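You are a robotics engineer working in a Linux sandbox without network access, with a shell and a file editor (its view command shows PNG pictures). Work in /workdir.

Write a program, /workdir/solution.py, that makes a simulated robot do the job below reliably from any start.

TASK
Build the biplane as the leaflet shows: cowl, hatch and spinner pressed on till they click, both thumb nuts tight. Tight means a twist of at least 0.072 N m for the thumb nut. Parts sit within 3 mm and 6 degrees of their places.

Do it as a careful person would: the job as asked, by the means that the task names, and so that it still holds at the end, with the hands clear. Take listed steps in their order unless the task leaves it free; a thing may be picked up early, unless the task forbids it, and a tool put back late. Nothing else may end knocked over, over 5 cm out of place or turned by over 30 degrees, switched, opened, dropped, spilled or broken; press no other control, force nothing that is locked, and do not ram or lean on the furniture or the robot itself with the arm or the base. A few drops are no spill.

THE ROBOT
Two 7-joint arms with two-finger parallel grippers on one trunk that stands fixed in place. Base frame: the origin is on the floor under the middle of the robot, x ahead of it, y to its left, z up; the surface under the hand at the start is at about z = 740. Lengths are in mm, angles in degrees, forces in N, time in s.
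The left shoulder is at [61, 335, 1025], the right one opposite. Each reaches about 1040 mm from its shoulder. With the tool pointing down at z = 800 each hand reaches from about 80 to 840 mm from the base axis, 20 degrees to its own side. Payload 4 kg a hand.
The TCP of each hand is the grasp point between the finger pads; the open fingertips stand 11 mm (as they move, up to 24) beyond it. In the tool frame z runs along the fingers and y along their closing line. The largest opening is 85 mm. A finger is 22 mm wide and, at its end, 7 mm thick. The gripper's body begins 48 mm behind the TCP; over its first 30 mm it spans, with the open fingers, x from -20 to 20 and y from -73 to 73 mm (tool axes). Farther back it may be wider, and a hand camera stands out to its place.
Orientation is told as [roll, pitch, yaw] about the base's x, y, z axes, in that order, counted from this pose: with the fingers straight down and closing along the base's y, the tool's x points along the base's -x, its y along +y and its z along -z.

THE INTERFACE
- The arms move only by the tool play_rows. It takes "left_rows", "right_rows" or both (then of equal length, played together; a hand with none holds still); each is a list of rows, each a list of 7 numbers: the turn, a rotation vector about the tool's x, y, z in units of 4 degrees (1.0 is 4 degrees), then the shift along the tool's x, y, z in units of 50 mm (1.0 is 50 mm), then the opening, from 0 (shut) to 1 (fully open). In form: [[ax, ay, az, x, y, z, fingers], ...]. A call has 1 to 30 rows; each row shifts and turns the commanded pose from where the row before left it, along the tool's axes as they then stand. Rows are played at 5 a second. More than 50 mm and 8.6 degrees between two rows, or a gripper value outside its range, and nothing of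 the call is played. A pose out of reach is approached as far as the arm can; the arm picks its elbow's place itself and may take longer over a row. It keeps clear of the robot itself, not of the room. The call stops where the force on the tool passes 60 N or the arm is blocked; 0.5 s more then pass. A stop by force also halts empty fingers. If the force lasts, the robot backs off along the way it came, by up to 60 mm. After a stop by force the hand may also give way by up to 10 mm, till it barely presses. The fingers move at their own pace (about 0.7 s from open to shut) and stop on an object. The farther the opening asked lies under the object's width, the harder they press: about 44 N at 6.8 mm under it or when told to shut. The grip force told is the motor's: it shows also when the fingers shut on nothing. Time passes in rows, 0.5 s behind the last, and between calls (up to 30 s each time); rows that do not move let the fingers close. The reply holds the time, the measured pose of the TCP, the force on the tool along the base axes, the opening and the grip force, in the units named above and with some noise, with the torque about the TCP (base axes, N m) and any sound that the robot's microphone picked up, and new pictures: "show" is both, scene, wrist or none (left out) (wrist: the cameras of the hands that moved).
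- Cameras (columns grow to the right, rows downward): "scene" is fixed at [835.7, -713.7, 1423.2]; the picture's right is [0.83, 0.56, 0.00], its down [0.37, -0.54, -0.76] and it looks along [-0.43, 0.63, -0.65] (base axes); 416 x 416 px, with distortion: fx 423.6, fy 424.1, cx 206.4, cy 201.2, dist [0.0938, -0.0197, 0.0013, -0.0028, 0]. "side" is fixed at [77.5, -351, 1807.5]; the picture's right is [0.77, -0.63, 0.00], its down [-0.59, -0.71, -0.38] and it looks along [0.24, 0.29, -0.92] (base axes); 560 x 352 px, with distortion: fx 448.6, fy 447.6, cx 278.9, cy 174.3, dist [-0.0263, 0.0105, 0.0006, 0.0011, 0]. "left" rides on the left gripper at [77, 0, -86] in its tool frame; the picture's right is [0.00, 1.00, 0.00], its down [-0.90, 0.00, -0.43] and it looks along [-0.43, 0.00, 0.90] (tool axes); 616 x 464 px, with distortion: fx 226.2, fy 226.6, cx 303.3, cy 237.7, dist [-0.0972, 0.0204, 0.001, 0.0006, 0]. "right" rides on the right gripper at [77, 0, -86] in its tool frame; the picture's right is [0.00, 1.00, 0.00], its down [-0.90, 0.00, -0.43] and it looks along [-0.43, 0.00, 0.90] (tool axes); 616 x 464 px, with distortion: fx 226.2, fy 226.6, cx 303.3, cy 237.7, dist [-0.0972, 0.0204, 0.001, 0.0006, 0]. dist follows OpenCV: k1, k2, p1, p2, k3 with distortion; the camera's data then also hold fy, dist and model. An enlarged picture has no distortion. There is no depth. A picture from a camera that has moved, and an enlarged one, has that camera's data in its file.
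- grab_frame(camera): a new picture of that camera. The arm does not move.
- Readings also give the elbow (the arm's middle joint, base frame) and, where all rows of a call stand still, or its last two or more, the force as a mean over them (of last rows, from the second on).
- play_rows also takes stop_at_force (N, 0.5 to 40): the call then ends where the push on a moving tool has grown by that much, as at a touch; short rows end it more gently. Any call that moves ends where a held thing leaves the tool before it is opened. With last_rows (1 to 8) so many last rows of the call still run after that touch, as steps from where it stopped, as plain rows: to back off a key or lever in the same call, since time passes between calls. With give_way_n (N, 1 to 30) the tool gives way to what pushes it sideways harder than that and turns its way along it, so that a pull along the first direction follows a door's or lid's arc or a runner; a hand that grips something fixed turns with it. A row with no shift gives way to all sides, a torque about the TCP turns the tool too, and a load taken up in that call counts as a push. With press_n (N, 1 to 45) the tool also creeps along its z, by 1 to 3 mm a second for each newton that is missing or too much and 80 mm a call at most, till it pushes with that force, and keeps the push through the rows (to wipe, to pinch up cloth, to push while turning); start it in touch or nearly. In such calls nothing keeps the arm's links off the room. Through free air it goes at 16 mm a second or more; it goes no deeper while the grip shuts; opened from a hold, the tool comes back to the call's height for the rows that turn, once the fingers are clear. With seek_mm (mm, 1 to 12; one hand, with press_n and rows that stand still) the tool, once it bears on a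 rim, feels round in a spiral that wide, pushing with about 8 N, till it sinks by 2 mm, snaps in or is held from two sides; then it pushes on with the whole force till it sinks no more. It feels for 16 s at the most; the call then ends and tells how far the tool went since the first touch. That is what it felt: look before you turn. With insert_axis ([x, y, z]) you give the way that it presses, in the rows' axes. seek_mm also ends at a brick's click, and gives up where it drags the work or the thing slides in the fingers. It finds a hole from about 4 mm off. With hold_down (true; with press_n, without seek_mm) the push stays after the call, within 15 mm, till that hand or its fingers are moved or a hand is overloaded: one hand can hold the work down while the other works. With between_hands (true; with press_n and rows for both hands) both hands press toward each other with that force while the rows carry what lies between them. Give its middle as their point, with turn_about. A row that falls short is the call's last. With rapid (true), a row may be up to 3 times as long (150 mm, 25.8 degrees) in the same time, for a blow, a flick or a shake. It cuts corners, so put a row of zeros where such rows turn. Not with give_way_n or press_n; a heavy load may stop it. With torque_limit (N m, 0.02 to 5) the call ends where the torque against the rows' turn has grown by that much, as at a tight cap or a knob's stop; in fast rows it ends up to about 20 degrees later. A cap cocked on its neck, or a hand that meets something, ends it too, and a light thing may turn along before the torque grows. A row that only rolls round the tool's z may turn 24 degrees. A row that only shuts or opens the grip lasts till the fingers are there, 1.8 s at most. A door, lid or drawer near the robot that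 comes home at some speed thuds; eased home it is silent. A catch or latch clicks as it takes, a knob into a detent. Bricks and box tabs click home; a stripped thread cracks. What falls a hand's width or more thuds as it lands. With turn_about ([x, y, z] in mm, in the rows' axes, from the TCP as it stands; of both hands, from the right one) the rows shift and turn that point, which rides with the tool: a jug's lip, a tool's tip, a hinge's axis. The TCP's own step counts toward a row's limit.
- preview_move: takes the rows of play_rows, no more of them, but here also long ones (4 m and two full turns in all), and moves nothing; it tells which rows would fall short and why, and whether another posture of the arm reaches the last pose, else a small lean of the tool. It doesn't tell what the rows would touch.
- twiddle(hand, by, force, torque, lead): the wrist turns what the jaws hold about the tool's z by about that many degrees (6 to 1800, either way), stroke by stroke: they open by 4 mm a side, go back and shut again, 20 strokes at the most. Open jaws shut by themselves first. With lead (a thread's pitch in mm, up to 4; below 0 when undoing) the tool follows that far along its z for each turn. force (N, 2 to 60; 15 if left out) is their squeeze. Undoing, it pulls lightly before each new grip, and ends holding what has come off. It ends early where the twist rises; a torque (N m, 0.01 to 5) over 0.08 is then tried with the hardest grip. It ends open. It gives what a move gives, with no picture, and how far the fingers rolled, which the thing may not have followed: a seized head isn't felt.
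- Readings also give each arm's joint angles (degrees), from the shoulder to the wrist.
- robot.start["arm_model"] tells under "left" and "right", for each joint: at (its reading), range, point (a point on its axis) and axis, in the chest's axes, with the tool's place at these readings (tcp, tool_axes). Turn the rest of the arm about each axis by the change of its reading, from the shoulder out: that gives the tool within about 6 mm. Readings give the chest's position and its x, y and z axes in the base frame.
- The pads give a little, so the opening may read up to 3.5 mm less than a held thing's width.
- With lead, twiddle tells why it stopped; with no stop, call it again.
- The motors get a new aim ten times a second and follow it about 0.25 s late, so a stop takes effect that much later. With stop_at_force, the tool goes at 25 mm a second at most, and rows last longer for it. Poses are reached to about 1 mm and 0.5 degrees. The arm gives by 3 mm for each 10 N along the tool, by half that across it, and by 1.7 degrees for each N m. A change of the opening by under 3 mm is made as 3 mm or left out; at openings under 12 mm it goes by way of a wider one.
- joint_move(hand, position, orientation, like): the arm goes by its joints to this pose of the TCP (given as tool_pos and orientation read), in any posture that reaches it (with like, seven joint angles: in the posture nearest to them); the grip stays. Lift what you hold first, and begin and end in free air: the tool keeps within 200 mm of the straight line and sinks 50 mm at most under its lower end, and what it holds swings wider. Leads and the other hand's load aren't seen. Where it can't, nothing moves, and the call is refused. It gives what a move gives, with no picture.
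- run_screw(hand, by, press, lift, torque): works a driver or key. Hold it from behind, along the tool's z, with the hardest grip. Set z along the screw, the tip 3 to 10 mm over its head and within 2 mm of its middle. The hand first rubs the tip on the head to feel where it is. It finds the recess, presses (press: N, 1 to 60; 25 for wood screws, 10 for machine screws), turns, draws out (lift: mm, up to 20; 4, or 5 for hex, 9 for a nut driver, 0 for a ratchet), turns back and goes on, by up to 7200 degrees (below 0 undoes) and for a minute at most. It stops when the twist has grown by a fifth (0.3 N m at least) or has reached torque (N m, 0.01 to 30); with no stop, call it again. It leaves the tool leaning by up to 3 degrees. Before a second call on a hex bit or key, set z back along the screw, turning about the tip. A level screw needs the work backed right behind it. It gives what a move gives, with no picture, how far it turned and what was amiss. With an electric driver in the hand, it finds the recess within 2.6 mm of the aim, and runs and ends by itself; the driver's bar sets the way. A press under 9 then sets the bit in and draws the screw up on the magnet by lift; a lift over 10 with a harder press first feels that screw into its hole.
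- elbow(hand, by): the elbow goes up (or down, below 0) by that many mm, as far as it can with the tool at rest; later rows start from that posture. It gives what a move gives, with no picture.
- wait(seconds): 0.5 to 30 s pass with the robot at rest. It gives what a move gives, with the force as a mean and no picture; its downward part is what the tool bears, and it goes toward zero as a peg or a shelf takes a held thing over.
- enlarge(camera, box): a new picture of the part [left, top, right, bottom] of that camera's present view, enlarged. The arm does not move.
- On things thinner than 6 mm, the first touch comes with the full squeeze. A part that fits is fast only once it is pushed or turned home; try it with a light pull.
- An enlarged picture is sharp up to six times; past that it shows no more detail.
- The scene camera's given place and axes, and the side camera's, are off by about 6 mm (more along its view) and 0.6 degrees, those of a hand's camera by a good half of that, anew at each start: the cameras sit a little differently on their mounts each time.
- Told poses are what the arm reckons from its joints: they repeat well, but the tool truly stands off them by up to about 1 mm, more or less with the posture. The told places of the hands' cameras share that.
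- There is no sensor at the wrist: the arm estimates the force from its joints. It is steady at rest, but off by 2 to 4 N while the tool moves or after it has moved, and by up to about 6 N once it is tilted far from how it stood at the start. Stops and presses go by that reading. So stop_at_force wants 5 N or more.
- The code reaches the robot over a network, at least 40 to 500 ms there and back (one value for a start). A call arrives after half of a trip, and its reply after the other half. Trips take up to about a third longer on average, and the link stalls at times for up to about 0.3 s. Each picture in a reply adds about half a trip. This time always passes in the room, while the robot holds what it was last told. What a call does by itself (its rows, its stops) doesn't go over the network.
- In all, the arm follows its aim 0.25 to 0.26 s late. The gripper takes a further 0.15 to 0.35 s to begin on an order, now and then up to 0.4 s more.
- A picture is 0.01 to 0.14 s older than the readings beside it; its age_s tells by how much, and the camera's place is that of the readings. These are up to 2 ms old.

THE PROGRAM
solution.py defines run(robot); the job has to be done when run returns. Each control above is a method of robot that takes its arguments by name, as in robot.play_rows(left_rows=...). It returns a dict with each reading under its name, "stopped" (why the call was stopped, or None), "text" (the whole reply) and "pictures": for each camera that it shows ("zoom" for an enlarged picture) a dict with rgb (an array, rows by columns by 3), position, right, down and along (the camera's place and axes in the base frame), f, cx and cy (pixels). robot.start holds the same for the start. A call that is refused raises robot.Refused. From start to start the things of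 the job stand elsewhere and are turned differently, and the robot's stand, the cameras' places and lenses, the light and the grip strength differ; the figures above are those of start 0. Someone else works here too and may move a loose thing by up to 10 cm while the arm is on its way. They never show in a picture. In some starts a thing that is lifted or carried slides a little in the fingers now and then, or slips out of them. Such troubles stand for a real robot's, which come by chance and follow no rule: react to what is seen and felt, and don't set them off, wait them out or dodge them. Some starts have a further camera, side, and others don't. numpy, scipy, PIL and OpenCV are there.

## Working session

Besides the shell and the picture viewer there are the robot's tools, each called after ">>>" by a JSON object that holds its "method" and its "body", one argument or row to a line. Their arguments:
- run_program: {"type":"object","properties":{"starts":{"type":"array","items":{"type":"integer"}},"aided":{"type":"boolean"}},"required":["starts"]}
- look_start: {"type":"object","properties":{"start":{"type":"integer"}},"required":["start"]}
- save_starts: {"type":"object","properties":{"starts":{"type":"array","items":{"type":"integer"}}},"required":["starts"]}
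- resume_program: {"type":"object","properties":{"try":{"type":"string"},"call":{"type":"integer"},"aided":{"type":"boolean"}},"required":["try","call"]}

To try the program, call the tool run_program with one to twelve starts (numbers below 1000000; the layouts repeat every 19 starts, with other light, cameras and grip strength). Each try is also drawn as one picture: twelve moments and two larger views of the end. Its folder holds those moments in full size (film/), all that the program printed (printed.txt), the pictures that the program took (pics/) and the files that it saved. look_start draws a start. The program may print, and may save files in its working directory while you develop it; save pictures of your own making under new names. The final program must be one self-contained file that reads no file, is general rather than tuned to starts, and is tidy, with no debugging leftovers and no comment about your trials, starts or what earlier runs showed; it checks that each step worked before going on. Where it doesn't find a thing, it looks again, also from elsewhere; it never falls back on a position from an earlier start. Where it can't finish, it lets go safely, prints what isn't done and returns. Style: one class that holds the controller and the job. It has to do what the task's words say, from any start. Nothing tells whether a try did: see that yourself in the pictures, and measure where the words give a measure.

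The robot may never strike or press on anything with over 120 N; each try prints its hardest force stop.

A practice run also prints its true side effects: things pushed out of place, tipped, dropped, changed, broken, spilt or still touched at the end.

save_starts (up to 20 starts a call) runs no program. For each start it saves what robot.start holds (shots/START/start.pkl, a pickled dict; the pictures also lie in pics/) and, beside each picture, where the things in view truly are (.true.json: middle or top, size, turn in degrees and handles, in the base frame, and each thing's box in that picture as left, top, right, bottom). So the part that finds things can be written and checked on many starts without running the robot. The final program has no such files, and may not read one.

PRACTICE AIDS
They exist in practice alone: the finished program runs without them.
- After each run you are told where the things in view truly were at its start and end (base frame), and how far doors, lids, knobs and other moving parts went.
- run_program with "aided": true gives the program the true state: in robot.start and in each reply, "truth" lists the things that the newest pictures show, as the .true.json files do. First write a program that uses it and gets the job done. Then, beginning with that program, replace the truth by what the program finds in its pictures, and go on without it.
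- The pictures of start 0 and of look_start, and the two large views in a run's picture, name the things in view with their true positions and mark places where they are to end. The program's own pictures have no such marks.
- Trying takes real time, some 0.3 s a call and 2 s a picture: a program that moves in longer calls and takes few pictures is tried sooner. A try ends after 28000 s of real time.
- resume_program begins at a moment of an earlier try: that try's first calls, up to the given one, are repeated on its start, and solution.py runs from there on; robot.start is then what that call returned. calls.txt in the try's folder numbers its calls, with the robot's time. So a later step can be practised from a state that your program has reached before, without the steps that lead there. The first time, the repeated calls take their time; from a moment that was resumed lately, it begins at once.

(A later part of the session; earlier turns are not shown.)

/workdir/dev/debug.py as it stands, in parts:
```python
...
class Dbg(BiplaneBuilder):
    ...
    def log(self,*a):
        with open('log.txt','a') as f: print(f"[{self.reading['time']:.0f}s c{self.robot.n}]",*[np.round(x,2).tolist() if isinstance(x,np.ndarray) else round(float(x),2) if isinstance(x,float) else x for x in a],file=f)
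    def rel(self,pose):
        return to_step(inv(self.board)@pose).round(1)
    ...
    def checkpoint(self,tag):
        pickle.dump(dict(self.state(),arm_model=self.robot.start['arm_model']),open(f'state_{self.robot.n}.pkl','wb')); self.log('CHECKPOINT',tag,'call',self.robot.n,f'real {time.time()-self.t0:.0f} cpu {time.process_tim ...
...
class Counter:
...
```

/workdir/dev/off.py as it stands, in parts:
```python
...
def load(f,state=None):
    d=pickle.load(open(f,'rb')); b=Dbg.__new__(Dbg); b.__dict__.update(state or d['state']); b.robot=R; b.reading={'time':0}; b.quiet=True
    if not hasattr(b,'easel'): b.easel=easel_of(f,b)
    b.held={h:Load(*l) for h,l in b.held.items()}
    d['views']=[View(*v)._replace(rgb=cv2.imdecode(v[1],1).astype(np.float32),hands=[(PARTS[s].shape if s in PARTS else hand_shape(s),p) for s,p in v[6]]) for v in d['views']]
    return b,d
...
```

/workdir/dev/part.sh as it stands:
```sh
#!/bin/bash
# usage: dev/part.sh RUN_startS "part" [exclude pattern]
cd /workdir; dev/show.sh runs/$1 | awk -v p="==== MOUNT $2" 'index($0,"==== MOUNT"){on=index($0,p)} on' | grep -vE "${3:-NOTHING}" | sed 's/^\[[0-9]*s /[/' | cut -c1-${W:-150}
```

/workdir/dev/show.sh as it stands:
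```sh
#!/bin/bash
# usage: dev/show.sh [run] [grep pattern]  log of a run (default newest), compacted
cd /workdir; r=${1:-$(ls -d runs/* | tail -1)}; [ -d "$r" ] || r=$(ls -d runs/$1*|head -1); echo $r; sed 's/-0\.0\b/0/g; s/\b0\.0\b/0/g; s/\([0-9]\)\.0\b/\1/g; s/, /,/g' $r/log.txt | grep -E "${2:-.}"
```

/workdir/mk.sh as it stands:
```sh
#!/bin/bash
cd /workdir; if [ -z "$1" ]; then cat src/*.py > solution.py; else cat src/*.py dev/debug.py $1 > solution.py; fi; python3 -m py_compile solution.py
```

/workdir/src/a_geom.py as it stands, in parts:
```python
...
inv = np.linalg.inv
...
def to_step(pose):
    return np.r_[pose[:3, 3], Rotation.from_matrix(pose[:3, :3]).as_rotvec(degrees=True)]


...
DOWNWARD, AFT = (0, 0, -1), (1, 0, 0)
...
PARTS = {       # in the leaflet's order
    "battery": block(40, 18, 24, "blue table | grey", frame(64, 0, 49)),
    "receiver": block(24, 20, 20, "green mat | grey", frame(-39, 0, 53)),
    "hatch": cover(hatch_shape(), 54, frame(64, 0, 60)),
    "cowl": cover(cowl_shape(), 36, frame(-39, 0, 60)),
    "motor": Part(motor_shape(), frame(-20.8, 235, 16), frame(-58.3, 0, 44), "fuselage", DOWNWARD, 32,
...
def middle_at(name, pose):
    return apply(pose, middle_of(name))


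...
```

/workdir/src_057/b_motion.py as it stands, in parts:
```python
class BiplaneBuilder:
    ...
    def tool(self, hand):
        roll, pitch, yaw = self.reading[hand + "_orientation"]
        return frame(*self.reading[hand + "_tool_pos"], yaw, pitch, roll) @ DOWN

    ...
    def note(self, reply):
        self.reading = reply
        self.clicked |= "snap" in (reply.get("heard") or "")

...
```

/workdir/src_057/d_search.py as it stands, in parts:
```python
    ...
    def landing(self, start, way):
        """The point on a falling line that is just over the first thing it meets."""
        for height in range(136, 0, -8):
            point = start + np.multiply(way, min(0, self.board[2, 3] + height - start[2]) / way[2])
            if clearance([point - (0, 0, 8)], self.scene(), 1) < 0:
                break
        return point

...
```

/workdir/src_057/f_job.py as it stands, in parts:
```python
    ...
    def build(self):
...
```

>>> {"method": "run_program", "body": {
  "starts": [243,244,245,246,247,248,249,250,251,252,253,254]
}}

```text
start 243: the program ran to its end; ended at 1583 s after 776 calls; force stops 0; side effects: none; picture: runs/060_start243/film.png
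truly, at the start (base frame, mm): lower wing middle [643.0, 331.0, 768.0], turned -90.0 degrees; lower wing middle [563.0, -261.0, 768.0], turned -90.0 degrees; wing strut middle [576.0, 170.0, 799.0], turned -90.0 degrees; wing strut middle [576.0, -100.0, 799.0], turned -90.0 degrees; upper wing middle [643.0, -205.0, 768.0], turned -90.0 degrees; tailplane middle [564.0, 340.0, 766.0], turned -90.0 degrees; tail fin middle [646.0, 214.0, 781.0], turned -90.0 degrees; micro receiver middle [339.0, 103.0, 762.0], turned -92.0 degrees; two-cell battery middle [355.0, -141.0, 764.0], turned 8.0 degrees; nose motor middle [437.0, 270.0, 768.0], turned -90.0 degrees; small propeller middle [459.0, 370.0, 782.0], turned -90.0 degrees; thumb nut middle [397.0, -292.0, 758.0], turned 141.0 degrees; thumb nut middle [488.0, -299.0, 758.0], turned 6.0 degrees; top cowl middle [384.0, 194.0, 761.0], turned 177.0 degrees; canopy hatch middle [509.0, -113.0, 766.0], turned 110.0 degrees; spinner cone middle [419.0, -305.0, 781.0], turned -90.0 degrees
truly, at the end (base frame, mm): lower wing middle [484.0, 113.0, 779.0], turned -89.0 degrees; lower wing middle [486.0, -40.0, 780.0], turned -89.0 degrees; wing strut middle [479.0, 146.0, 822.0], turned -90.0 degrees; wing strut middle [482.0, -72.0, 823.0], turned -90.0 degrees; upper wing middle [485.0, 37.0, 868.0], turned -90.0 degrees; tailplane middle [643.0, 38.0, 815.0], turned -90.0 degrees; tail fin middle [649.0, 38.0, 835.0], turned -90.0 degrees; micro receiver middle [441.0, 37.0, 815.0], turned -89.0 degrees; two-cell battery middle [544.0, 38.0, 813.0], turned -90.0 degrees; nose motor middle [401.0, 37.0, 796.0], turned -90.0 degrees; small propeller middle [388.0, 36.0, 795.0], turned -90.0 degrees; thumb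 nut middle [480.0, 61.0, 878.0], turned 75.0 degrees; thumb nut middle [480.0, 13.0, 879.0], turned -69.0 degrees; top cowl middle [441.0, 37.0, 821.0], turned 91.0 degrees; canopy hatch middle [544.0, 37.0, 826.0], turned 90.0 degrees; spinner cone middle [375.0, 36.0, 795.0], turned -90.0 degrees
/workdir/runs/060_start243
The biplane is built.

start 244: the program ran to its end; ended at 1579 s after 784 calls; force stops 0; side effects: none; picture: runs/060_start244/film.png
truly, at the start (base frame, mm): lower wing middle [643.0, 332.0, 768.0], turned -90.0 degrees; lower wing middle [563.0, -261.0, 768.0], turned -90.0 degrees; wing strut middle [576.0, 170.0, 799.0], turned -90.0 degrees; wing strut middle [576.0, -100.0, 799.0], turned -90.0 degrees; upper wing middle [643.0, -205.0, 768.0], turned -90.0 degrees; tailplane middle [564.0, 340.0, 766.0], turned -90.0 degrees; tail fin middle [645.0, 214.0, 781.0], turned -90.0 degrees; micro receiver middle [338.0, 10.0, 762.0], turned -142.0 degrees; two-cell battery middle [352.0, -146.0, 764.0], turned -29.0 degrees; nose motor middle [437.0, 270.0, 768.0], turned -90.0 degrees; small propeller middle [459.0, 370.0, 782.0], turned -90.0 degrees; thumb nut middle [345.0, -286.0, 758.0], turned 54.0 degrees; thumb nut middle [482.0, -251.0, 758.0], turned 41.0 degrees; top cowl middle [634.0, 144.0, 761.0], turned -1.0 degrees; canopy hatch middle [347.0, -211.0, 766.0], turned 14.0 degrees; spinner cone middle [419.0, -305.0, 781.0], turned -90.0 degrees
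truly, at the end (base frame, mm): lower wing middle [485.0, 113.0, 779.0], turned -90.0 degrees; lower wing middle [486.0, -40.0, 780.0], turned -89.0 degrees; wing strut middle [479.0, 145.0, 822.0], turned -90.0 degrees; wing strut middle [482.0, -73.0, 823.0], turned -90.0 degrees; upper wing middle [486.0, 36.0, 868.0], turned -90.0 degrees; tailplane middle [643.0, 37.0, 815.0], turned -90.0 degrees; tail fin middle [649.0, 37.0, 835.0], turned -90.0 degrees; micro receiver middle [441.0, 36.0, 815.0], turned 90.0 degrees; two-cell battery middle [544.0, 37.0, 813.0], turned -89.0 degrees; nose motor middle [401.0, 36.0, 796.0], turned -90.0 degrees; small propeller middle [389.0, 36.0, 795.0], turned -89.0 degrees; thumb nut middle [480.0, 61.0, 878.0], turned -147.0 degrees; thumb nut middle [480.0, 13.0, 879.0], turned 4.0 degrees; top cowl middle [441.0, 36.0, 821.0], turned -90.0 degrees; canopy hatch middle [544.0, 37.0, 826.0], turned -90.0 degrees; spinner cone middle [376.0, 36.0, 795.0], turned -90.0 degrees
/workdir/runs/060_start244
The biplane is built.

start 245: the program ran to its end; ended at 1594 s after 792 calls; force stops 0; side effects: none; picture: runs/060_start245/film.png
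truly, at the start (base frame, mm): lower wing middle [593.0, 282.0, 768.0], turned -90.0 degrees; lower wing middle [513.0, -311.0, 768.0], turned -90.0 degrees; wing strut middle [526.0, 120.0, 799.0], turned -90.0 degrees; wing strut middle [526.0, -150.0, 799.0], turned -90.0 degrees; upper wing middle [593.0, -255.0, 768.0], turned -90.0 degrees; tailplane middle [514.0, 290.0, 766.0], turned -90.0 degrees; tail fin middle [595.0, 164.0, 781.0], turned -90.0 degrees; micro receiver middle [356.0, -105.0, 762.0], turned 58.0 degrees; two-cell battery middle [382.0, -177.0, 764.0], turned -82.0 degrees; nose motor middle [387.0, 220.0, 768.0], turned -90.0 degrees; small propeller middle [409.0, 320.0, 782.0], turned -90.0 degrees; thumb nut middle [315.0, -376.0, 758.0], turned -162.0 degrees; thumb nut middle [338.0, -284.0, 758.0], turned 111.0 degrees; top cowl middle [296.0, -91.0, 761.0], turned 30.0 degrees; canopy hatch middle [308.0, -200.0, 766.0], turned -127.0 degrees; spinner cone middle [369.0, -355.0, 781.0], turned -90.0 degrees
truly, at the end (base frame, mm): lower wing middle [434.0, 64.0, 779.0], turned -89.0 degrees; lower wing middle [436.0, -88.0, 780.0], turned -89.0 degrees; wing strut middle [429.0, 97.0, 822.0], turned -89.0 degrees; wing strut middle [432.0, -121.0, 823.0], turned -89.0 degrees; upper wing middle [435.0, -12.0, 868.0], turned -89.0 degrees; tailplane middle [593.0, -9.0, 815.0], turned -89.0 degrees; tail fin middle [598.0, -9.0, 835.0], turned -89.0 degrees; micro receiver middle [391.0, -12.0, 815.0], turned -89.0 degrees; two-cell battery middle [494.0, -11.0, 813.0], turned 91.0 degrees; nose motor middle [350.0, -13.0, 796.0], turned -89.0 degrees; small propeller middle [338.0, -13.0, 795.0], turned -89.0 degrees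; thumb nut middle [430.0, -36.0, 879.0], turned 150.0 degrees; thumb nut middle [430.0, 12.0, 878.0], turned 61.0 degrees; top cowl middle [391.0, -13.0, 821.0], turned -89.0 degrees; canopy hatch middle [494.0, -11.0, 826.0], turned 91.0 degrees; spinner cone middle [325.0, -13.0, 795.0], turned -89.0 degrees
/workdir/runs/060_start245
battery: the fingers missed the battery
The biplane is built.

start 246: the program ran to its end; ended at 1557 s after 802 calls; force stops 0; side effects: none; picture: runs/060_start246/film.png
truly, at the start (base frame, mm): lower wing middle [593.0, 282.0, 768.0], turned -90.0 degrees; lower wing middle [513.0, -311.0, 768.0], turned -90.0 degrees; wing strut middle [526.0, 120.0, 799.0], turned -90.0 degrees; wing strut middle [526.0, -150.0, 799.0], turned -90.0 degrees; upper wing middle [593.0, -255.0, 768.0], turned -90.0 degrees; tailplane middle [514.0, 290.0, 766.0], turned -90.0 degrees; tail fin middle [595.0, 164.0, 781.0], turned -90.0 degrees; micro receiver middle [458.0, 173.0, 762.0], turned -38.0 degrees; two-cell battery middle [505.0, -198.0, 764.0], turned -18.0 degrees; nose motor middle [387.0, 220.0, 768.0], turned -90.0 degrees; small propeller middle [409.0, 320.0, 782.0], turned -90.0 degrees; thumb nut middle [288.0, -223.0, 758.0], turned 57.0 degrees; thumb nut middle [439.0, -185.0, 758.0], turned 12.0 degrees; top cowl middle [531.0, 400.0, 759.0], turned 147.0 degrees; canopy hatch middle [348.0, -172.0, 766.0], turned -112.0 degrees; spinner cone middle [369.0, -355.0, 781.0], turned -90.0 degrees
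truly, at the end (base frame, mm): lower wing middle [435.0, 64.0, 779.0], turned -90.0 degrees; lower wing middle [436.0, -90.0, 779.0], turned -90.0 degrees; wing strut middle [430.0, 96.0, 822.0], turned -90.0 degrees; wing strut middle [431.0, -122.0, 822.0], turned -90.0 degrees; upper wing middle [435.0, -13.0, 868.0], turned -90.0 degrees; tailplane middle [593.0, -12.0, 814.0], turned -90.0 degrees; tail fin middle [599.0, -12.0, 834.0], turned -90.0 degrees; micro receiver middle [391.0, -13.0, 815.0], turned -90.0 degrees; two-cell battery middle [494.0, -12.0, 813.0], turned -90.0 degrees; nose motor middle [350.0, -13.0, 796.0], turned -90.0 degrees; small propeller middle [338.0, -13.0, 795.0], turned -90.0 degrees; thumb nut middle [430.0, 11.0, 878.0], turned 177.0 degrees; thumb nut middle [430.0, -37.0, 878.0], turned -79.0 degrees; top cowl middle [391.0, -13.0, 821.0], turned 90.0 degrees; canopy hatch middle [494.0, -13.0, 826.0], turned 90.0 degrees; spinner cone middle [325.0, -13.0, 795.0], turned -90.0 degrees
/workdir/runs/060_start246
The biplane is built.

start 247: the program ran to its end; ended at 1685 s after 789 calls; force stops 0; side effects: none; picture: runs/060_start247/film.png
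truly, at the start (base frame, mm): lower wing middle [543.0, 232.0, 768.0], turned -90.0 degrees; lower wing middle [463.0, -361.0, 768.0], turned -90.0 degrees; wing strut middle [476.0, 70.0, 799.0], turned -90.0 degrees; wing strut middle [476.0, -200.0, 799.0], turned -90.0 degrees; upper wing middle [543.0, -305.0, 768.0], turned -90.0 degrees; tailplane middle [464.0, 240.0, 766.0], turned -90.0 degrees; tail fin middle [545.0, 114.0, 781.0], turned -90.0 degrees; micro receiver middle [249.0, 130.0, 762.0], turned 160.0 degrees; two-cell battery middle [358.0, -392.0, 764.0], turned -167.0 degrees; nose motor middle [337.0, 170.0, 768.0], turned -90.0 degrees; small propeller middle [359.0, 270.0, 782.0], turned -90.0 degrees; thumb nut middle [276.0, -262.0, 758.0], turned 121.0 degrees; thumb nut middle [285.0, -307.0, 758.0], turned 47.0 degrees; top cowl middle [555.0, 23.0, 761.0], turned -97.0 degrees; canopy hatch middle [378.0, -231.0, 766.0], turned -68.0 degrees; spinner cone middle [319.0, -405.0, 781.0], turned -90.0 degrees
truly, at the end (base frame, mm): lower wing middle [384.0, 12.0, 779.0], turned -90.0 degrees; lower wing middle [385.0, -141.0, 779.0], turned -90.0 degrees; wing strut middle [379.0, 44.0, 822.0], turned -90.0 degrees; wing strut middle [380.0, -173.0, 822.0], turned -90.0 degrees; upper wing middle [385.0, -64.0, 868.0], turned -90.0 degrees; tailplane middle [543.0, -64.0, 814.0], turned -90.0 degrees; tail fin middle [548.0, -64.0, 834.0], turned -90.0 degrees; micro receiver middle [341.0, -64.0, 815.0], turned 91.0 degrees; two-cell battery middle [444.0, -64.0, 813.0], turned 90.0 degrees; nose motor middle [300.0, -65.0, 796.0], turned -90.0 degrees; small propeller middle [288.0, -65.0, 795.0], turned -90.0 degrees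; thumb nut middle [379.0, -40.0, 878.0], turned 66.0 degrees; thumb nut middle [379.0, -88.0, 878.0], turned -24.0 degrees; top cowl middle [340.0, -64.0, 821.0], turned 90.0 degrees; canopy hatch middle [443.0, -64.0, 826.0], turned -90.0 degrees; spinner cone middle [275.0, -65.0, 795.0], turned -90.0 degrees
/workdir/runs/060_start247
left nut: the fingers missed the left nut
The biplane is built.

start 248: the program ran to its end; ended at 1671 s after 759 calls; force stops 0; side effects: none; picture: runs/060_start248/film.png
truly, at the start (base frame, mm): lower wing middle [593.0, 282.0, 768.0], turned -90.0 degrees; lower wing middle [513.0, -311.0, 768.0], turned -90.0 degrees; wing strut middle [526.0, 120.0, 799.0], turned -90.0 degrees; wing strut middle [526.0, -150.0, 799.0], turned -90.0 degrees; upper wing middle [593.0, -255.0, 768.0], turned -90.0 degrees; tailplane middle [514.0, 290.0, 766.0], turned -90.0 degrees; tail fin middle [595.0, 164.0, 781.0], turned -90.0 degrees; micro receiver middle [367.0, 322.0, 762.0], turned -94.0 degrees; two-cell battery middle [310.0, -184.0, 764.0], turned -42.0 degrees; nose motor middle [387.0, 220.0, 768.0], turned -90.0 degrees; small propeller middle [409.0, 320.0, 782.0], turned -90.0 degrees; thumb nut middle [458.0, -301.0, 758.0], turned 127.0 degrees; thumb nut middle [408.0, -364.0, 758.0], turned 174.0 degrees; top cowl middle [347.0, -110.0, 761.0], turned 33.0 degrees; canopy hatch middle [389.0, -184.0, 766.0], turned -116.0 degrees; spinner cone middle [369.0, -355.0, 781.0], turned -90.0 degrees
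truly, at the end (base frame, mm): lower wing middle [434.0, 61.0, 779.0], turned -90.0 degrees; lower wing middle [435.0, -92.0, 779.0], turned -90.0 degrees; wing strut middle [429.0, 93.0, 822.0], turned -90.0 degrees; wing strut middle [430.0, -125.0, 822.0], turned -90.0 degrees; upper wing middle [435.0, -16.0, 868.0], turned -90.0 degrees; tailplane middle [593.0, -15.0, 814.0], turned -90.0 degrees; tail fin middle [598.0, -15.0, 834.0], turned -90.0 degrees; micro receiver middle [391.0, -16.0, 815.0], turned 90.0 degrees; two-cell battery middle [494.0, -16.0, 813.0], turned -89.0 degrees; nose motor middle [350.0, -17.0, 796.0], turned -90.0 degrees; small propeller middle [338.0, -17.0, 795.0], turned -89.0 degrees; thumb nut middle [430.0, -40.0, 878.0], turned 57.0 degrees; thumb nut middle [429.0, 8.0, 878.0], turned 135.0 degrees; top cowl middle [390.0, -16.0, 821.0], turned -89.0 degrees; canopy hatch middle [493.0, -15.0, 826.0], turned 90.0 degrees; spinner cone middle [325.0, -17.0, 795.0], turned -90.0 degrees
/workdir/runs/060_start248
The biplane is built.

start 249: the program ran to its end; ended at 1765 s after 833 calls; force stops 0; side effects: none; picture: runs/060_start249/film.png
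truly, at the start (base frame, mm): lower wing middle [593.0, 232.0, 768.0], turned -90.0 degrees; lower wing middle [513.0, -361.0, 768.0], turned -90.0 degrees; wing strut middle [526.0, 70.0, 799.0], turned -90.0 degrees; wing strut middle [526.0, -200.0, 799.0], turned -90.0 degrees; upper wing middle [593.0, -305.0, 768.0], turned -90.0 degrees; tailplane middle [514.0, 240.0, 766.0], turned -90.0 degrees; tail fin middle [595.0, 114.0, 781.0], turned -90.0 degrees; micro receiver middle [464.0, 243.0, 762.0], turned -99.0 degrees; two-cell battery middle [445.0, -238.0, 764.0], turned 111.0 degrees; nose motor middle [387.0, 170.0, 768.0], turned -90.0 degrees; small propeller middle [409.0, 270.0, 782.0], turned -90.0 degrees; thumb nut middle [500.0, -244.0, 758.0], turned 62.0 degrees; thumb nut middle [295.0, -221.0, 758.0], turned 51.0 degrees; top cowl middle [525.0, 143.0, 761.0], turned -97.0 degrees; canopy hatch middle [326.0, -342.0, 766.0], turned -170.0 degrees; spinner cone middle [369.0, -405.0, 781.0], turned -90.0 degrees
truly, at the end (base frame, mm): lower wing middle [435.0, 14.0, 779.0], turned -90.0 degrees; lower wing middle [436.0, -139.0, 780.0], turned -90.0 degrees; wing strut middle [430.0, 46.0, 822.0], turned -90.0 degrees; wing strut middle [431.0, -171.0, 823.0], turned -90.0 degrees; upper wing middle [435.0, -62.0, 868.0], turned -90.0 degrees; tailplane middle [593.0, -62.0, 814.0], turned -91.0 degrees; tail fin middle [598.0, -62.0, 834.0], turned -90.0 degrees; micro receiver middle [391.0, -63.0, 815.0], turned 90.0 degrees; two-cell battery middle [494.0, -62.0, 813.0], turned 90.0 degrees; nose motor middle [350.0, -63.0, 796.0], turned -90.0 degrees; small propeller middle [339.0, -63.0, 795.0], turned -90.0 degrees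; thumb nut middle [430.0, -87.0, 879.0], turned 47.0 degrees; thumb nut middle [430.0, -39.0, 878.0], turned 5.0 degrees; top cowl middle [391.0, -63.0, 821.0], turned 90.0 degrees; canopy hatch middle [494.0, -62.0, 826.0], turned 90.0 degrees; spinner cone middle [325.0, -63.0, 795.0], turned -89.0 degrees
/workdir/runs/060_start249
battery: the fingers missed the battery
The biplane is built.

start 250: the program ran to its end; ended at 1781 s after 804 calls; force stops 0; side effects: none; picture: runs/060_start250/film.png
truly, at the start (base frame, mm): lower wing middle [593.0, 331.0, 768.0], turned -90.0 degrees; lower wing middle [513.0, -261.0, 768.0], turned -90.0 degrees; wing strut middle [526.0, 170.0, 799.0], turned -90.0 degrees; wing strut middle [526.0, -100.0, 799.0], turned -90.0 degrees; upper wing middle [593.0, -205.0, 768.0], turned -90.0 degrees; tailplane middle [514.0, 340.0, 766.0], turned -90.0 degrees; tail fin middle [596.0, 214.0, 781.0], turned -90.0 degrees; micro receiver middle [367.0, 323.0, 762.0], turned 7.0 degrees; two-cell battery middle [466.0, -109.0, 764.0], turned -52.0 degrees; nose motor middle [387.0, 270.0, 768.0], turned -90.0 degrees; small propeller middle [409.0, 370.0, 782.0], turned -90.0 degrees; thumb nut middle [332.0, -195.0, 758.0], turned -56.0 degrees; thumb nut middle [369.0, -325.0, 758.0], turned 12.0 degrees; top cowl middle [330.0, 90.0, 761.0], turned -98.0 degrees; canopy hatch middle [393.0, -157.0, 766.0], turned -158.0 degrees; spinner cone middle [369.0, -305.0, 781.0], turned -90.0 degrees
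truly, at the end (base frame, mm): lower wing middle [433.0, 113.0, 779.0], turned -89.0 degrees; lower wing middle [436.0, -39.0, 780.0], turned -89.0 degrees; wing strut middle [428.0, 146.0, 822.0], turned -89.0 degrees; wing strut middle [431.0, -72.0, 823.0], turned -89.0 degrees; upper wing middle [435.0, 37.0, 868.0], turned -89.0 degrees; tailplane middle [593.0, 39.0, 815.0], turned -89.0 degrees; tail fin middle [598.0, 39.0, 834.0], turned -89.0 degrees; micro receiver middle [391.0, 37.0, 815.0], turned -89.0 degrees; two-cell battery middle [493.0, 38.0, 813.0], turned -90.0 degrees; nose motor middle [350.0, 37.0, 796.0], turned -89.0 degrees; small propeller middle [338.0, 36.0, 795.0], turned -89.0 degrees; thumb nut middle [429.0, 61.0, 878.0], turned -96.0 degrees; thumb nut middle [430.0, 13.0, 879.0], turned -112.0 degrees; top cowl middle [390.0, 37.0, 821.0], turned -90.0 degrees; canopy hatch middle [493.0, 38.0, 826.0], turned 91.0 degrees; spinner cone middle [325.0, 36.0, 795.0], turned -89.0 degrees
/workdir/runs/060_start250
The biplane is built.

start 251: the program ran to its end; ended at 1714 s after 854 calls; force stops 0; side effects: none; picture: runs/060_start251/film.png
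truly, at the start (base frame, mm): lower wing middle [593.0, 432.0, 768.0], turned -90.0 degrees; lower wing middle [513.0, -161.0, 768.0], turned -90.0 degrees; wing strut middle [526.0, 270.0, 799.0], turned -90.0 degrees; wing strut middle [526.0, 0.0, 799.0], turned -90.0 degrees; upper wing middle [593.0, -105.0, 768.0], turned -90.0 degrees; tailplane middle [514.0, 440.0, 766.0], turned -90.0 degrees; tail fin middle [595.0, 314.0, 781.0], turned -90.0 degrees; micro receiver middle [279.0, 226.0, 762.0], turned -15.0 degrees; two-cell battery middle [423.0, -78.0, 764.0], turned 139.0 degrees; nose motor middle [387.0, 370.0, 768.0], turned -90.0 degrees; small propeller middle [409.0, 470.0, 782.0], turned -90.0 degrees; thumb nut middle [252.0, -63.0, 746.0], turned 169.0 degrees; thumb nut middle [469.0, -48.0, 758.0], turned -7.0 degrees; top cowl middle [447.0, 533.0, 761.0], turned -117.0 degrees; canopy hatch middle [317.0, -166.0, 766.0], turned 100.0 degrees; spinner cone middle [369.0, -205.0, 781.0], turned -90.0 degrees
truly, at the end (base frame, mm): lower wing middle [433.0, 212.0, 779.0], turned -90.0 degrees; lower wing middle [434.0, 59.0, 779.0], turned -90.0 degrees; wing strut middle [428.0, 244.0, 822.0], turned -89.0 degrees; wing strut middle [429.0, 26.0, 822.0], turned -89.0 degrees; upper wing middle [434.0, 135.0, 868.0], turned -89.0 degrees; tailplane middle [592.0, 135.0, 814.0], turned -90.0 degrees; tail fin middle [597.0, 135.0, 834.0], turned -90.0 degrees; micro receiver middle [390.0, 135.0, 815.0], turned -90.0 degrees; two-cell battery middle [493.0, 135.0, 813.0], turned 90.0 degrees; nose motor middle [350.0, 136.0, 796.0], turned -90.0 degrees; small propeller middle [338.0, 136.0, 795.0], turned -90.0 degrees; thumb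 nut middle [429.0, 111.0, 878.0], turned 73.0 degrees; thumb nut middle [429.0, 159.0, 878.0], turned -74.0 degrees; top cowl middle [390.0, 135.0, 821.0], turned 90.0 degrees; canopy hatch middle [493.0, 135.0, 826.0], turned 90.0 degrees; spinner cone middle [324.0, 136.0, 795.0], turned -90.0 degrees
/workdir/runs/060_start251
The biplane is built.

start 252: the program ran to its end; ended at 1587 s after 846 calls; force stops 0; side effects: none; picture: runs/060_start252/film.png
truly, at the start (base frame, mm): lower wing middle [543.0, 331.0, 768.0], turned -90.0 degrees; lower wing middle [463.0, -261.0, 768.0], turned -90.0 degrees; wing strut middle [476.0, 170.0, 799.0], turned -90.0 degrees; wing strut middle [476.0, -100.0, 799.0], turned -90.0 degrees; upper wing middle [543.0, -205.0, 768.0], turned -90.0 degrees; tailplane middle [464.0, 340.0, 766.0], turned -90.0 degrees; tail fin middle [546.0, 214.0, 781.0], turned -90.0 degrees; micro receiver middle [246.0, 133.0, 762.0], turned -151.0 degrees; two-cell battery middle [348.0, -123.0, 764.0], turned -121.0 degrees; nose motor middle [337.0, 270.0, 768.0], turned -90.0 degrees; small propeller middle [359.0, 370.0, 782.0], turned -90.0 degrees; thumb nut middle [297.0, -298.0, 758.0], turned -140.0 degrees; thumb nut middle [253.0, -305.0, 758.0], turned 144.0 degrees; top cowl middle [274.0, 286.0, 761.0], turned 4.0 degrees; canopy hatch middle [248.0, -225.0, 766.0], turned -142.0 degrees; spinner cone middle [319.0, -305.0, 781.0], turned -90.0 degrees
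truly, at the end (base frame, mm): lower wing middle [384.0, 112.0, 779.0], turned -90.0 degrees; lower wing middle [384.0, -41.0, 779.0], turned -90.0 degrees; wing strut middle [379.0, 145.0, 822.0], turned -90.0 degrees; wing strut middle [379.0, -73.0, 822.0], turned -90.0 degrees; upper wing middle [385.0, 37.0, 868.0], turned -90.0 degrees; tailplane middle [542.0, 36.0, 814.0], turned -90.0 degrees; tail fin middle [547.0, 36.0, 834.0], turned -90.0 degrees; micro receiver middle [340.0, 36.0, 815.0], turned -90.0 degrees; two-cell battery middle [443.0, 36.0, 813.0], turned 90.0 degrees; nose motor middle [300.0, 36.0, 796.0], turned -90.0 degrees; small propeller middle [288.0, 36.0, 795.0], turned -90.0 degrees; thumb nut middle [379.0, 60.0, 878.0], turned 178.0 degrees; thumb nut middle [379.0, 12.0, 878.0], turned -134.0 degrees; top cowl middle [340.0, 36.0, 821.0], turned -90.0 degrees; canopy hatch middle [443.0, 36.0, 826.0], turned 90.0 degrees; spinner cone middle [274.0, 35.0, 795.0], turned -90.0 degrees
/workdir/runs/060_start252
receiver: the fingers missed the receiver
The biplane is built.

start 253: the program ran to its end; ended at 1840 s after 904 calls; force stops 0; side effects: none; picture: runs/060_start253/film.png
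truly, at the start (base frame, mm): lower wing middle [643.0, 332.0, 768.0], turned -90.0 degrees; lower wing middle [563.0, -261.0, 768.0], turned -90.0 degrees; wing strut middle [576.0, 170.0, 799.0], turned -90.0 degrees; wing strut middle [576.0, -100.0, 799.0], turned -90.0 degrees; upper wing middle [643.0, -205.0, 768.0], turned -90.0 degrees; tailplane middle [564.0, 340.0, 766.0], turned -90.0 degrees; tail fin middle [645.0, 214.0, 781.0], turned -90.0 degrees; micro receiver middle [484.0, 351.0, 762.0], turned -180.0 degrees; two-cell battery middle [495.0, -244.0, 764.0], turned 165.0 degrees; nose motor middle [437.0, 270.0, 768.0], turned -90.0 degrees; small propeller middle [459.0, 370.0, 782.0], turned -90.0 degrees; thumb nut middle [531.0, -132.0, 758.0], turned 178.0 degrees; thumb nut middle [577.0, -146.0, 758.0], turned 142.0 degrees; top cowl middle [338.0, -45.0, 761.0], turned 53.0 degrees; canopy hatch middle [366.0, -197.0, 766.0], turned -116.0 degrees; spinner cone middle [419.0, -305.0, 781.0], turned -90.0 degrees
truly, at the end (base frame, mm): lower wing middle [485.0, 112.0, 779.0], turned -90.0 degrees; lower wing middle [485.0, -42.0, 779.0], turned -90.0 degrees; wing strut middle [480.0, 144.0, 822.0], turned -90.0 degrees; wing strut middle [480.0, -74.0, 822.0], turned -90.0 degrees; upper wing middle [486.0, 35.0, 868.0], turned -90.0 degrees; tailplane middle [643.0, 36.0, 814.0], turned -90.0 degrees; tail fin middle [648.0, 36.0, 834.0], turned -90.0 degrees; micro receiver middle [441.0, 35.0, 815.0], turned -90.0 degrees; two-cell battery middle [544.0, 35.0, 813.0], turned 90.0 degrees; nose motor middle [400.0, 35.0, 796.0], turned -90.0 degrees; small propeller middle [388.0, 35.0, 795.0], turned -89.0 degrees; thumb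 nut middle [480.0, 59.0, 878.0], turned 147.0 degrees; thumb nut middle [480.0, 11.0, 878.0], turned 81.0 degrees; top cowl middle [441.0, 35.0, 821.0], turned -90.0 degrees; canopy hatch middle [544.0, 35.0, 826.0], turned 90.0 degrees; spinner cone middle [375.0, 35.0, 795.0], turned -90.0 degrees
/workdir/runs/060_start253
receiver: the receiver is not where it was
The biplane is built.

start 254: the program ran to its end; ended at 1775 s after 838 calls; force stops 0; side effects: none; picture: runs/060_start254/film.png
truly, at the start (base frame, mm): lower wing middle [593.0, 381.0, 768.0], turned -90.0 degrees; lower wing middle [513.0, -211.0, 768.0], turned -90.0 degrees; wing strut middle [526.0, 220.0, 799.0], turned -90.0 degrees; wing strut middle [526.0, -50.0, 799.0], turned -90.0 degrees; upper wing middle [593.0, -155.0, 768.0], turned -90.0 degrees; tailplane middle [514.0, 390.0, 766.0], turned -90.0 degrees; tail fin middle [596.0, 264.0, 781.0], turned -90.0 degrees; micro receiver middle [325.0, 185.0, 762.0], turned -71.0 degrees; two-cell battery middle [302.0, -80.0, 764.0], turned -29.0 degrees; nose motor middle [387.0, 320.0, 768.0], turned -90.0 degrees; small propeller middle [409.0, 420.0, 782.0], turned -90.0 degrees; thumb nut middle [299.0, -235.0, 758.0], turned -162.0 degrees; thumb nut middle [676.0, -176.0, 746.0], turned -81.0 degrees; top cowl middle [436.0, 500.0, 760.0], turned -30.0 degrees; canopy hatch middle [319.0, -184.0, 766.0], turned -97.0 degrees; spinner cone middle [369.0, -255.0, 781.0], turned -90.0 degrees
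truly, at the end (base frame, mm): lower wing middle [435.0, 163.0, 779.0], turned -90.0 degrees; lower wing middle [435.0, 10.0, 779.0], turned -90.0 degrees; wing strut middle [430.0, 195.0, 822.0], turned -90.0 degrees; wing strut middle [430.0, -22.0, 822.0], turned -90.0 degrees; upper wing middle [435.0, 86.0, 868.0], turned -90.0 degrees; tailplane middle [593.0, 85.0, 814.0], turned -90.0 degrees; tail fin middle [598.0, 85.0, 834.0], turned -90.0 degrees; micro receiver middle [391.0, 86.0, 815.0], turned -90.0 degrees; two-cell battery middle [494.0, 86.0, 813.0], turned -90.0 degrees; nose motor middle [350.0, 87.0, 796.0], turned -90.0 degrees; small propeller middle [338.0, 87.0, 795.0], turned -90.0 degrees; thumb nut middle [430.0, 110.0, 878.0], turned -72.0 degrees; thumb nut middle [429.0, 62.0, 878.0], turned -25.0 degrees; top cowl middle [391.0, 86.0, 821.0], turned -90.0 degrees; canopy hatch middle [494.0, 86.0, 826.0], turned 89.0 degrees; spinner cone middle [325.0, 87.0, 795.0], turned -90.0 degrees
/workdir/runs/060_start254
The biplane is built.
```

```bash
cd /workdir && cp -r src src_060 && cat > dev/t46.py <<'E'
exec(open('/workdir/dev/off.py').read())
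for run in sorted(glob.glob('/workdir/runs/060_start*')):
    out=[]
    for f in sorted(glob.glob(run+'/state_*.pkl'),key=lambda f:int(f.split('_')[-1][:-4])):
        st=pickle.load(open(f,'rb'))
        if st['plane'] is None: continue
        s=to_step(inv(st['board'])@st['plane']); out.append('%d:%.1f/%.1f/%.1f'%(len(st['mounted']),s[1],s[3],s[5]))
    print(run[-3:],' '.join(out[7:]))
E
python3 dev/t46.py; W=150 dev/part.sh 060_start245 "right wing" | tail -22
```

```text
243 7:-1.3/0.0/-0.0 8:-2.2/0.0/0.2 9:-3.5/0.0/0.2 10:-3.8/0.0/-0.4 11:1.5/0.0/0.3 12:0.8/0.0/0.3 13:1.5/0.0/0.3 14:1.2/0.0/0.3 15:2.5/0.0/0.3 16:1.5/0.0/0.3
244 7:-0.9/0.0/0.1 8:-1.3/0.0/0.2 9:-1.4/0.0/0.2 10:-2.8/0.0/-0.2 11:1.5/0.0/0.5 12:1.9/0.0/0.5 13:1.0/0.0/0.5 14:0.7/0.0/0.4 15:2.2/0.0/0.4 16:0.7/0.0/0.4
245 7:-1.0/0.0/-0.2 8:-0.7/0.0/0.0 9:-1.0/0.0/0.0 10:-2.6/0.0/-0.2 11:3.1/-0.7/1.0 12:2.0/-0.7/1.0 13:2.9/-0.7/1.0 14:1.6/-0.8/0.9 15:0.7/-0.8/0.9 16:0.9/-0.8/0.9
246 7:-0.1/0.0/-0.2 8:0.8/0.0/-0.0 9:0.7/0.0/-0.0 10:-2.0/0.0/-0.4 11:2.5/0.0/0.0 12:2.2/0.0/0.0 13:0.5/0.0/0.0 14:1.2/0.0/0.2 15:2.3/0.0/0.2 16:1.7/0.0/0.2
247 7:0.3/0.0/-0.3 8:-1.5/0.0/-0.4 9:-1.2/0.0/-0.4 10:-3.2/0.0/-0.2 11:2.3/0.0/-0.0 12:0.6/0.0/-0.0 13:1.5/0.0/-0.0 14:1.6/0.0/0.1 15:1.8/0.0/0.1 16:1.2/0.0/0.1
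248 7:1.7/0.0/0.2 8:1.3/0.0/0.1 9:0.4/0.0/0.1 10:-3.1/0.0/-0.4 11:1.5/0.0/-0.0 12:1.2/0.0/-0.0 13:1.5/0.0/-0.0 14:1.0/0.0/0.1 15:-0.7/0.0/0.1 16:-1.5/0.0/0.1
249 7:0.3/0.0/0.2 8:0.1/0.0/-0.1 9:-1.0/0.0/-0.1 10:-1.7/0.0/-0.6 11:2.3/0.0/0.6 12:3.2/0.0/0.6 13:1.8/0.0/0.6 14:1.2/0.0/0.3 15:1.7/0.0/0.3 16:2.8/0.0/0.3
250 7:0.8/0.0/0.1 8:0.9/0.0/-0.1 9:-0.4/0.0/-0.1 10:-2.5/0.0/-0.8 11:2.4/0.0/0.9 12:2.1/0.0/0.9 13:1.6/0.0/0.9 14:1.5/0.0/0.6 15:2.8/0.0/0.6 16:2.1/0.0/0.6
251 7:0.7/0.0/0.4 8:-1.3/0.0/0.1 9:-2.0/0.0/0.1 10:-2.3/0.0/-0.6 11:1.9/0.0/0.1 12:1.0/0.0/0.1 13:1.8/0.0/0.1 14:0.8/0.0/0.0 15:0.7/0.0/0.0 16:-0.4/0.0/0.0
252 7:-0.2/0.0/0.0 8:-0.8/0.0/0.1 9:-0.8/0.0/0.1 10:-4.0/1.2/-1.5 11:2.2/0.6/-0.2 12:0.7/0.6/-0.2 13:2.3/0.6/-0.2 14:1.0/0.0/0.1 15:0.7/0.0/0.1 16:0.3/0.0/0.1
253 7:-2.0/0.0/-0.1 8:-1.6/0.0/0.0 9:-1.9/0.0/0.0 10:-3.2/0.0/-0.7 11:1.9/0.0/0.5 12:2.0/0.0/0.5 13:1.4/0.0/0.5 14:0.7/0.0/0.2 15:0.9/0.0/0.2 16:0.1/0.0/0.2
254 7:-0.3/0.0/0.2 8:-1.9/0.0/0.1 9:-1.8/0.0/0.1 10:-2.7/0.0/-0.1 11:1.3/0.0/0.1 12:1.0/0.0/0.1 13:1.3/0.0/0.1 14:0.7/0.0/-0.1 15:1.0/0.0/-0.1 16:0.7/0.0/-0.1
[c517] ==== MOUNT right wing
[c521] PLAN right wing right grip [5,-68,-4,0,0,90] gap 10 from [79,-239.2,12,0,0,0] lean 0 to [-0.7,-21.6,25.7,0,0,-0.2] 5.9s
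[c524] fit131 right wing 0.98 doubt 0.08 d [-0.7,0.4,0.3,0,0,0]
[c527] fingers right 0 -> 58.1 30.6
[c529] carry right wing [73,148,71] 0.1s
[c532] watch True [-40,48,178] [0,-22,-90.1]
[c535] fit132 fuselage 0.00 doubt inf d [0,0,0,0,0,0]
[c535] fit133 fuselage 0.91 doubt 0.18 d [1.3,0,0.4,0,0,0.1]
[c535] fit134 fuselage 0.00 doubt inf d [0,0,0,0,0,0]
[c535] fit135 right wing 0.81 doubt 0.07 d [0.5,0.1,-0.6,0.2,0.3,0.2]
[c535] fit136 right wing 0.95 doubt 0.44 d [0.4,-0.9,0.2,0,0,0]
[c536] feed clearance 4.26
[c543] push stopped left [-0.8,5,0.3] dF [0,0,-1] w 58.1
[c544] RELEASE right wing rel seat [0.7,4,0.3,0.2,-0.2,0.1]
[c545] fingers right 64.1 -> 64.4 0
[c549] fit137 fuselage 0.34 doubt 1.50 d [0,-1.3,-0.1,0,0,0.1]
[c549] fit138 fuselage 0.85 doubt 0.20 d [0.9,4.3,0.7,-0.7,0.3,1.1]
[c549] fit139 fuselage 0.96 doubt 0.53 d [0,1.7,0.2,0,0,0]
[c549] fit140 right wing 0.93 doubt 0.06 d [-2.2,-0.8,-1.6,1.2,-0.1,-0.9]
[c549] ==== DONE right wing True rel seat [-1.3,-0.6,-0.4,1.2,-0.1,-0.9]
[c549] CHECKPOINT before left strut call 549 real 629 cpu 51
```

```bash
cd /workdir && cat > dev/drop2.py <<'E'
class Drop(Dbg):
    todrop={}; armed=None
    def insert(self,hand,plan):
        n=self.held[hand].name
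        if n in self.todrop: self.armed=list(self.todrop.pop(n))
        try: return super().insert(hand,plan)
        finally: self.armed=None
    def search(self,name):
        return time.time()-self.begun<1650 and super().search(name)
    def play(self,hand,rows,goal,**o):
        if self.armed is not None and hand in self.held and not o:
            if self.armed[0]>0: self.armed[0]-=1; return super().play(hand,rows,goal,**o)
            k=min(int(self.armed[1]*len(rows)),len(rows)-1,22); self.armed=None; w=min(1,(self.held[hand].width+12)/85)
            rows=[list(r) for r in rows[:k+2]]
            for r in rows[k:]: r[6]=w
            self.note(self.robot.play_rows(**{hand+'_rows':rows+[[0]*6+[w]]*3}))
            self.log('DROPPED',self.held[hand].name,'row',k,'at',self.rel(self.tool(hand))[:3].round())
            self.aim[hand]=self.tool(hand); self.opening[hand]=w*85
            name,held,_=self.held.pop(hand); self.lost[name]=self.landing(middle_at(name,self.tool(hand)@held),DOWNWARD)
            raise RuntimeError(f'the {name} was dropped for a test')
        return super().play(hand,rows,goal,**o)
def run(robot):
    s=int(os.getcwd().split('start')[-1]); rng=np.random.default_rng(s); names=list(PARTS)
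    pickle.dump(robot.start['pictures'],open('wide.pkl','wb')); b=Drop(Counter(robot)); b.begun=time.time()
    b.todrop={names[s%8]:(int(rng.random()<0.5),rng.uniform(0.3,1)),names[8+(s*3)%8]:(int(rng.random()<0.5),rng.uniform(0.3,1))}
    b.log('TODROP',str(b.todrop))
    try: b.build()
    finally: b.checkpoint('end')
E
cat dev/all.py; sed -n 105,135p dev/debug.py; ./mk.sh dev/drop2.py
```

```text
def run(robot):
    print(os.getcwd())
    b=make(robot)
    try: b.build()
    finally: b.checkpoint('end')
    def press(self,hand,goal,way,limit):
        self.trace=[]; self.tr=(hand,goal,way,self.force(hand)); super().press(hand,goal,way,limit); self.log('press',self.clicked,' '.join(self.trace)); self.tr=None
    def move(self,*a,**k):
        r=super().move(*a,**k)
        if self.tr: h,g,w,f=self.tr; self.trace.append(f"{(self.tool(h)-g)[:3,3]@w:.1f}/{(f-self.force(h))@w:.0f}")
        return r
    def set_fingers(self,hand,w):
        super().set_fingers(hand,w); self.log('fingers',hand,float(w),'->',self.width(hand),self.reading[hand+'_gripper_force'])
    def feed(self,hand,goal):
        self.log('feed clearance',clearance(apply(goal,hand_points(round(self.held[hand].width))),self.scene(),9)); return super().feed(hand,goal)
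    def find_plane(self):
        super().find_plane(); self.log('PLANE',self.rel(self.plane),self.in_chocks(self.plane))
    def release(self,hand,*a):
        n,p,_=self.held[hand]; self.log('RELEASE',n,*(('at',self.rel(self.tool(hand)@p),'awk',round(awkwardness(n,(self.tool(hand)@p)[2,:3]))) if self.laying else ('rel seat',to_step(inv(self.plane@PARTS[n].seat)@self.tool(hand)@p).round(1)))); return super().release(hand,*a)
    def attempt(self,name):
        try: return super().attempt(name)
        except Exception as e:
            self.log('!! TROUBLE',name,repr(e)[:300]); self.tr=None
            if not isinstance(e,RuntimeError): self.log(traceback.format_exc())
            self.ntrouble+=1
            if self.ntrouble>self.maxtrouble: raise KeyError('too many troubles')
            raise
    def mount(self,name):
        self.ntrouble=0; self.checkpoint('before '+name); self.log('==== MOUNT',name); r=super().mount(name)
        if name in self.poses: self.log('==== DONE',name,r,'rel seat',to_step(inv(self.plane@PARTS[name].seat)@self.poses[name]).round(1))
        return r
class Counter:
    def __init__(s,r,n=0): s._r=r; s.n=n; s.start=dict(r.start); s.Refused=r.Refused; s.lasttext=''
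    def __getattr__(s,k):
        f=getattr(s._r,k)
        def g(**a):
```

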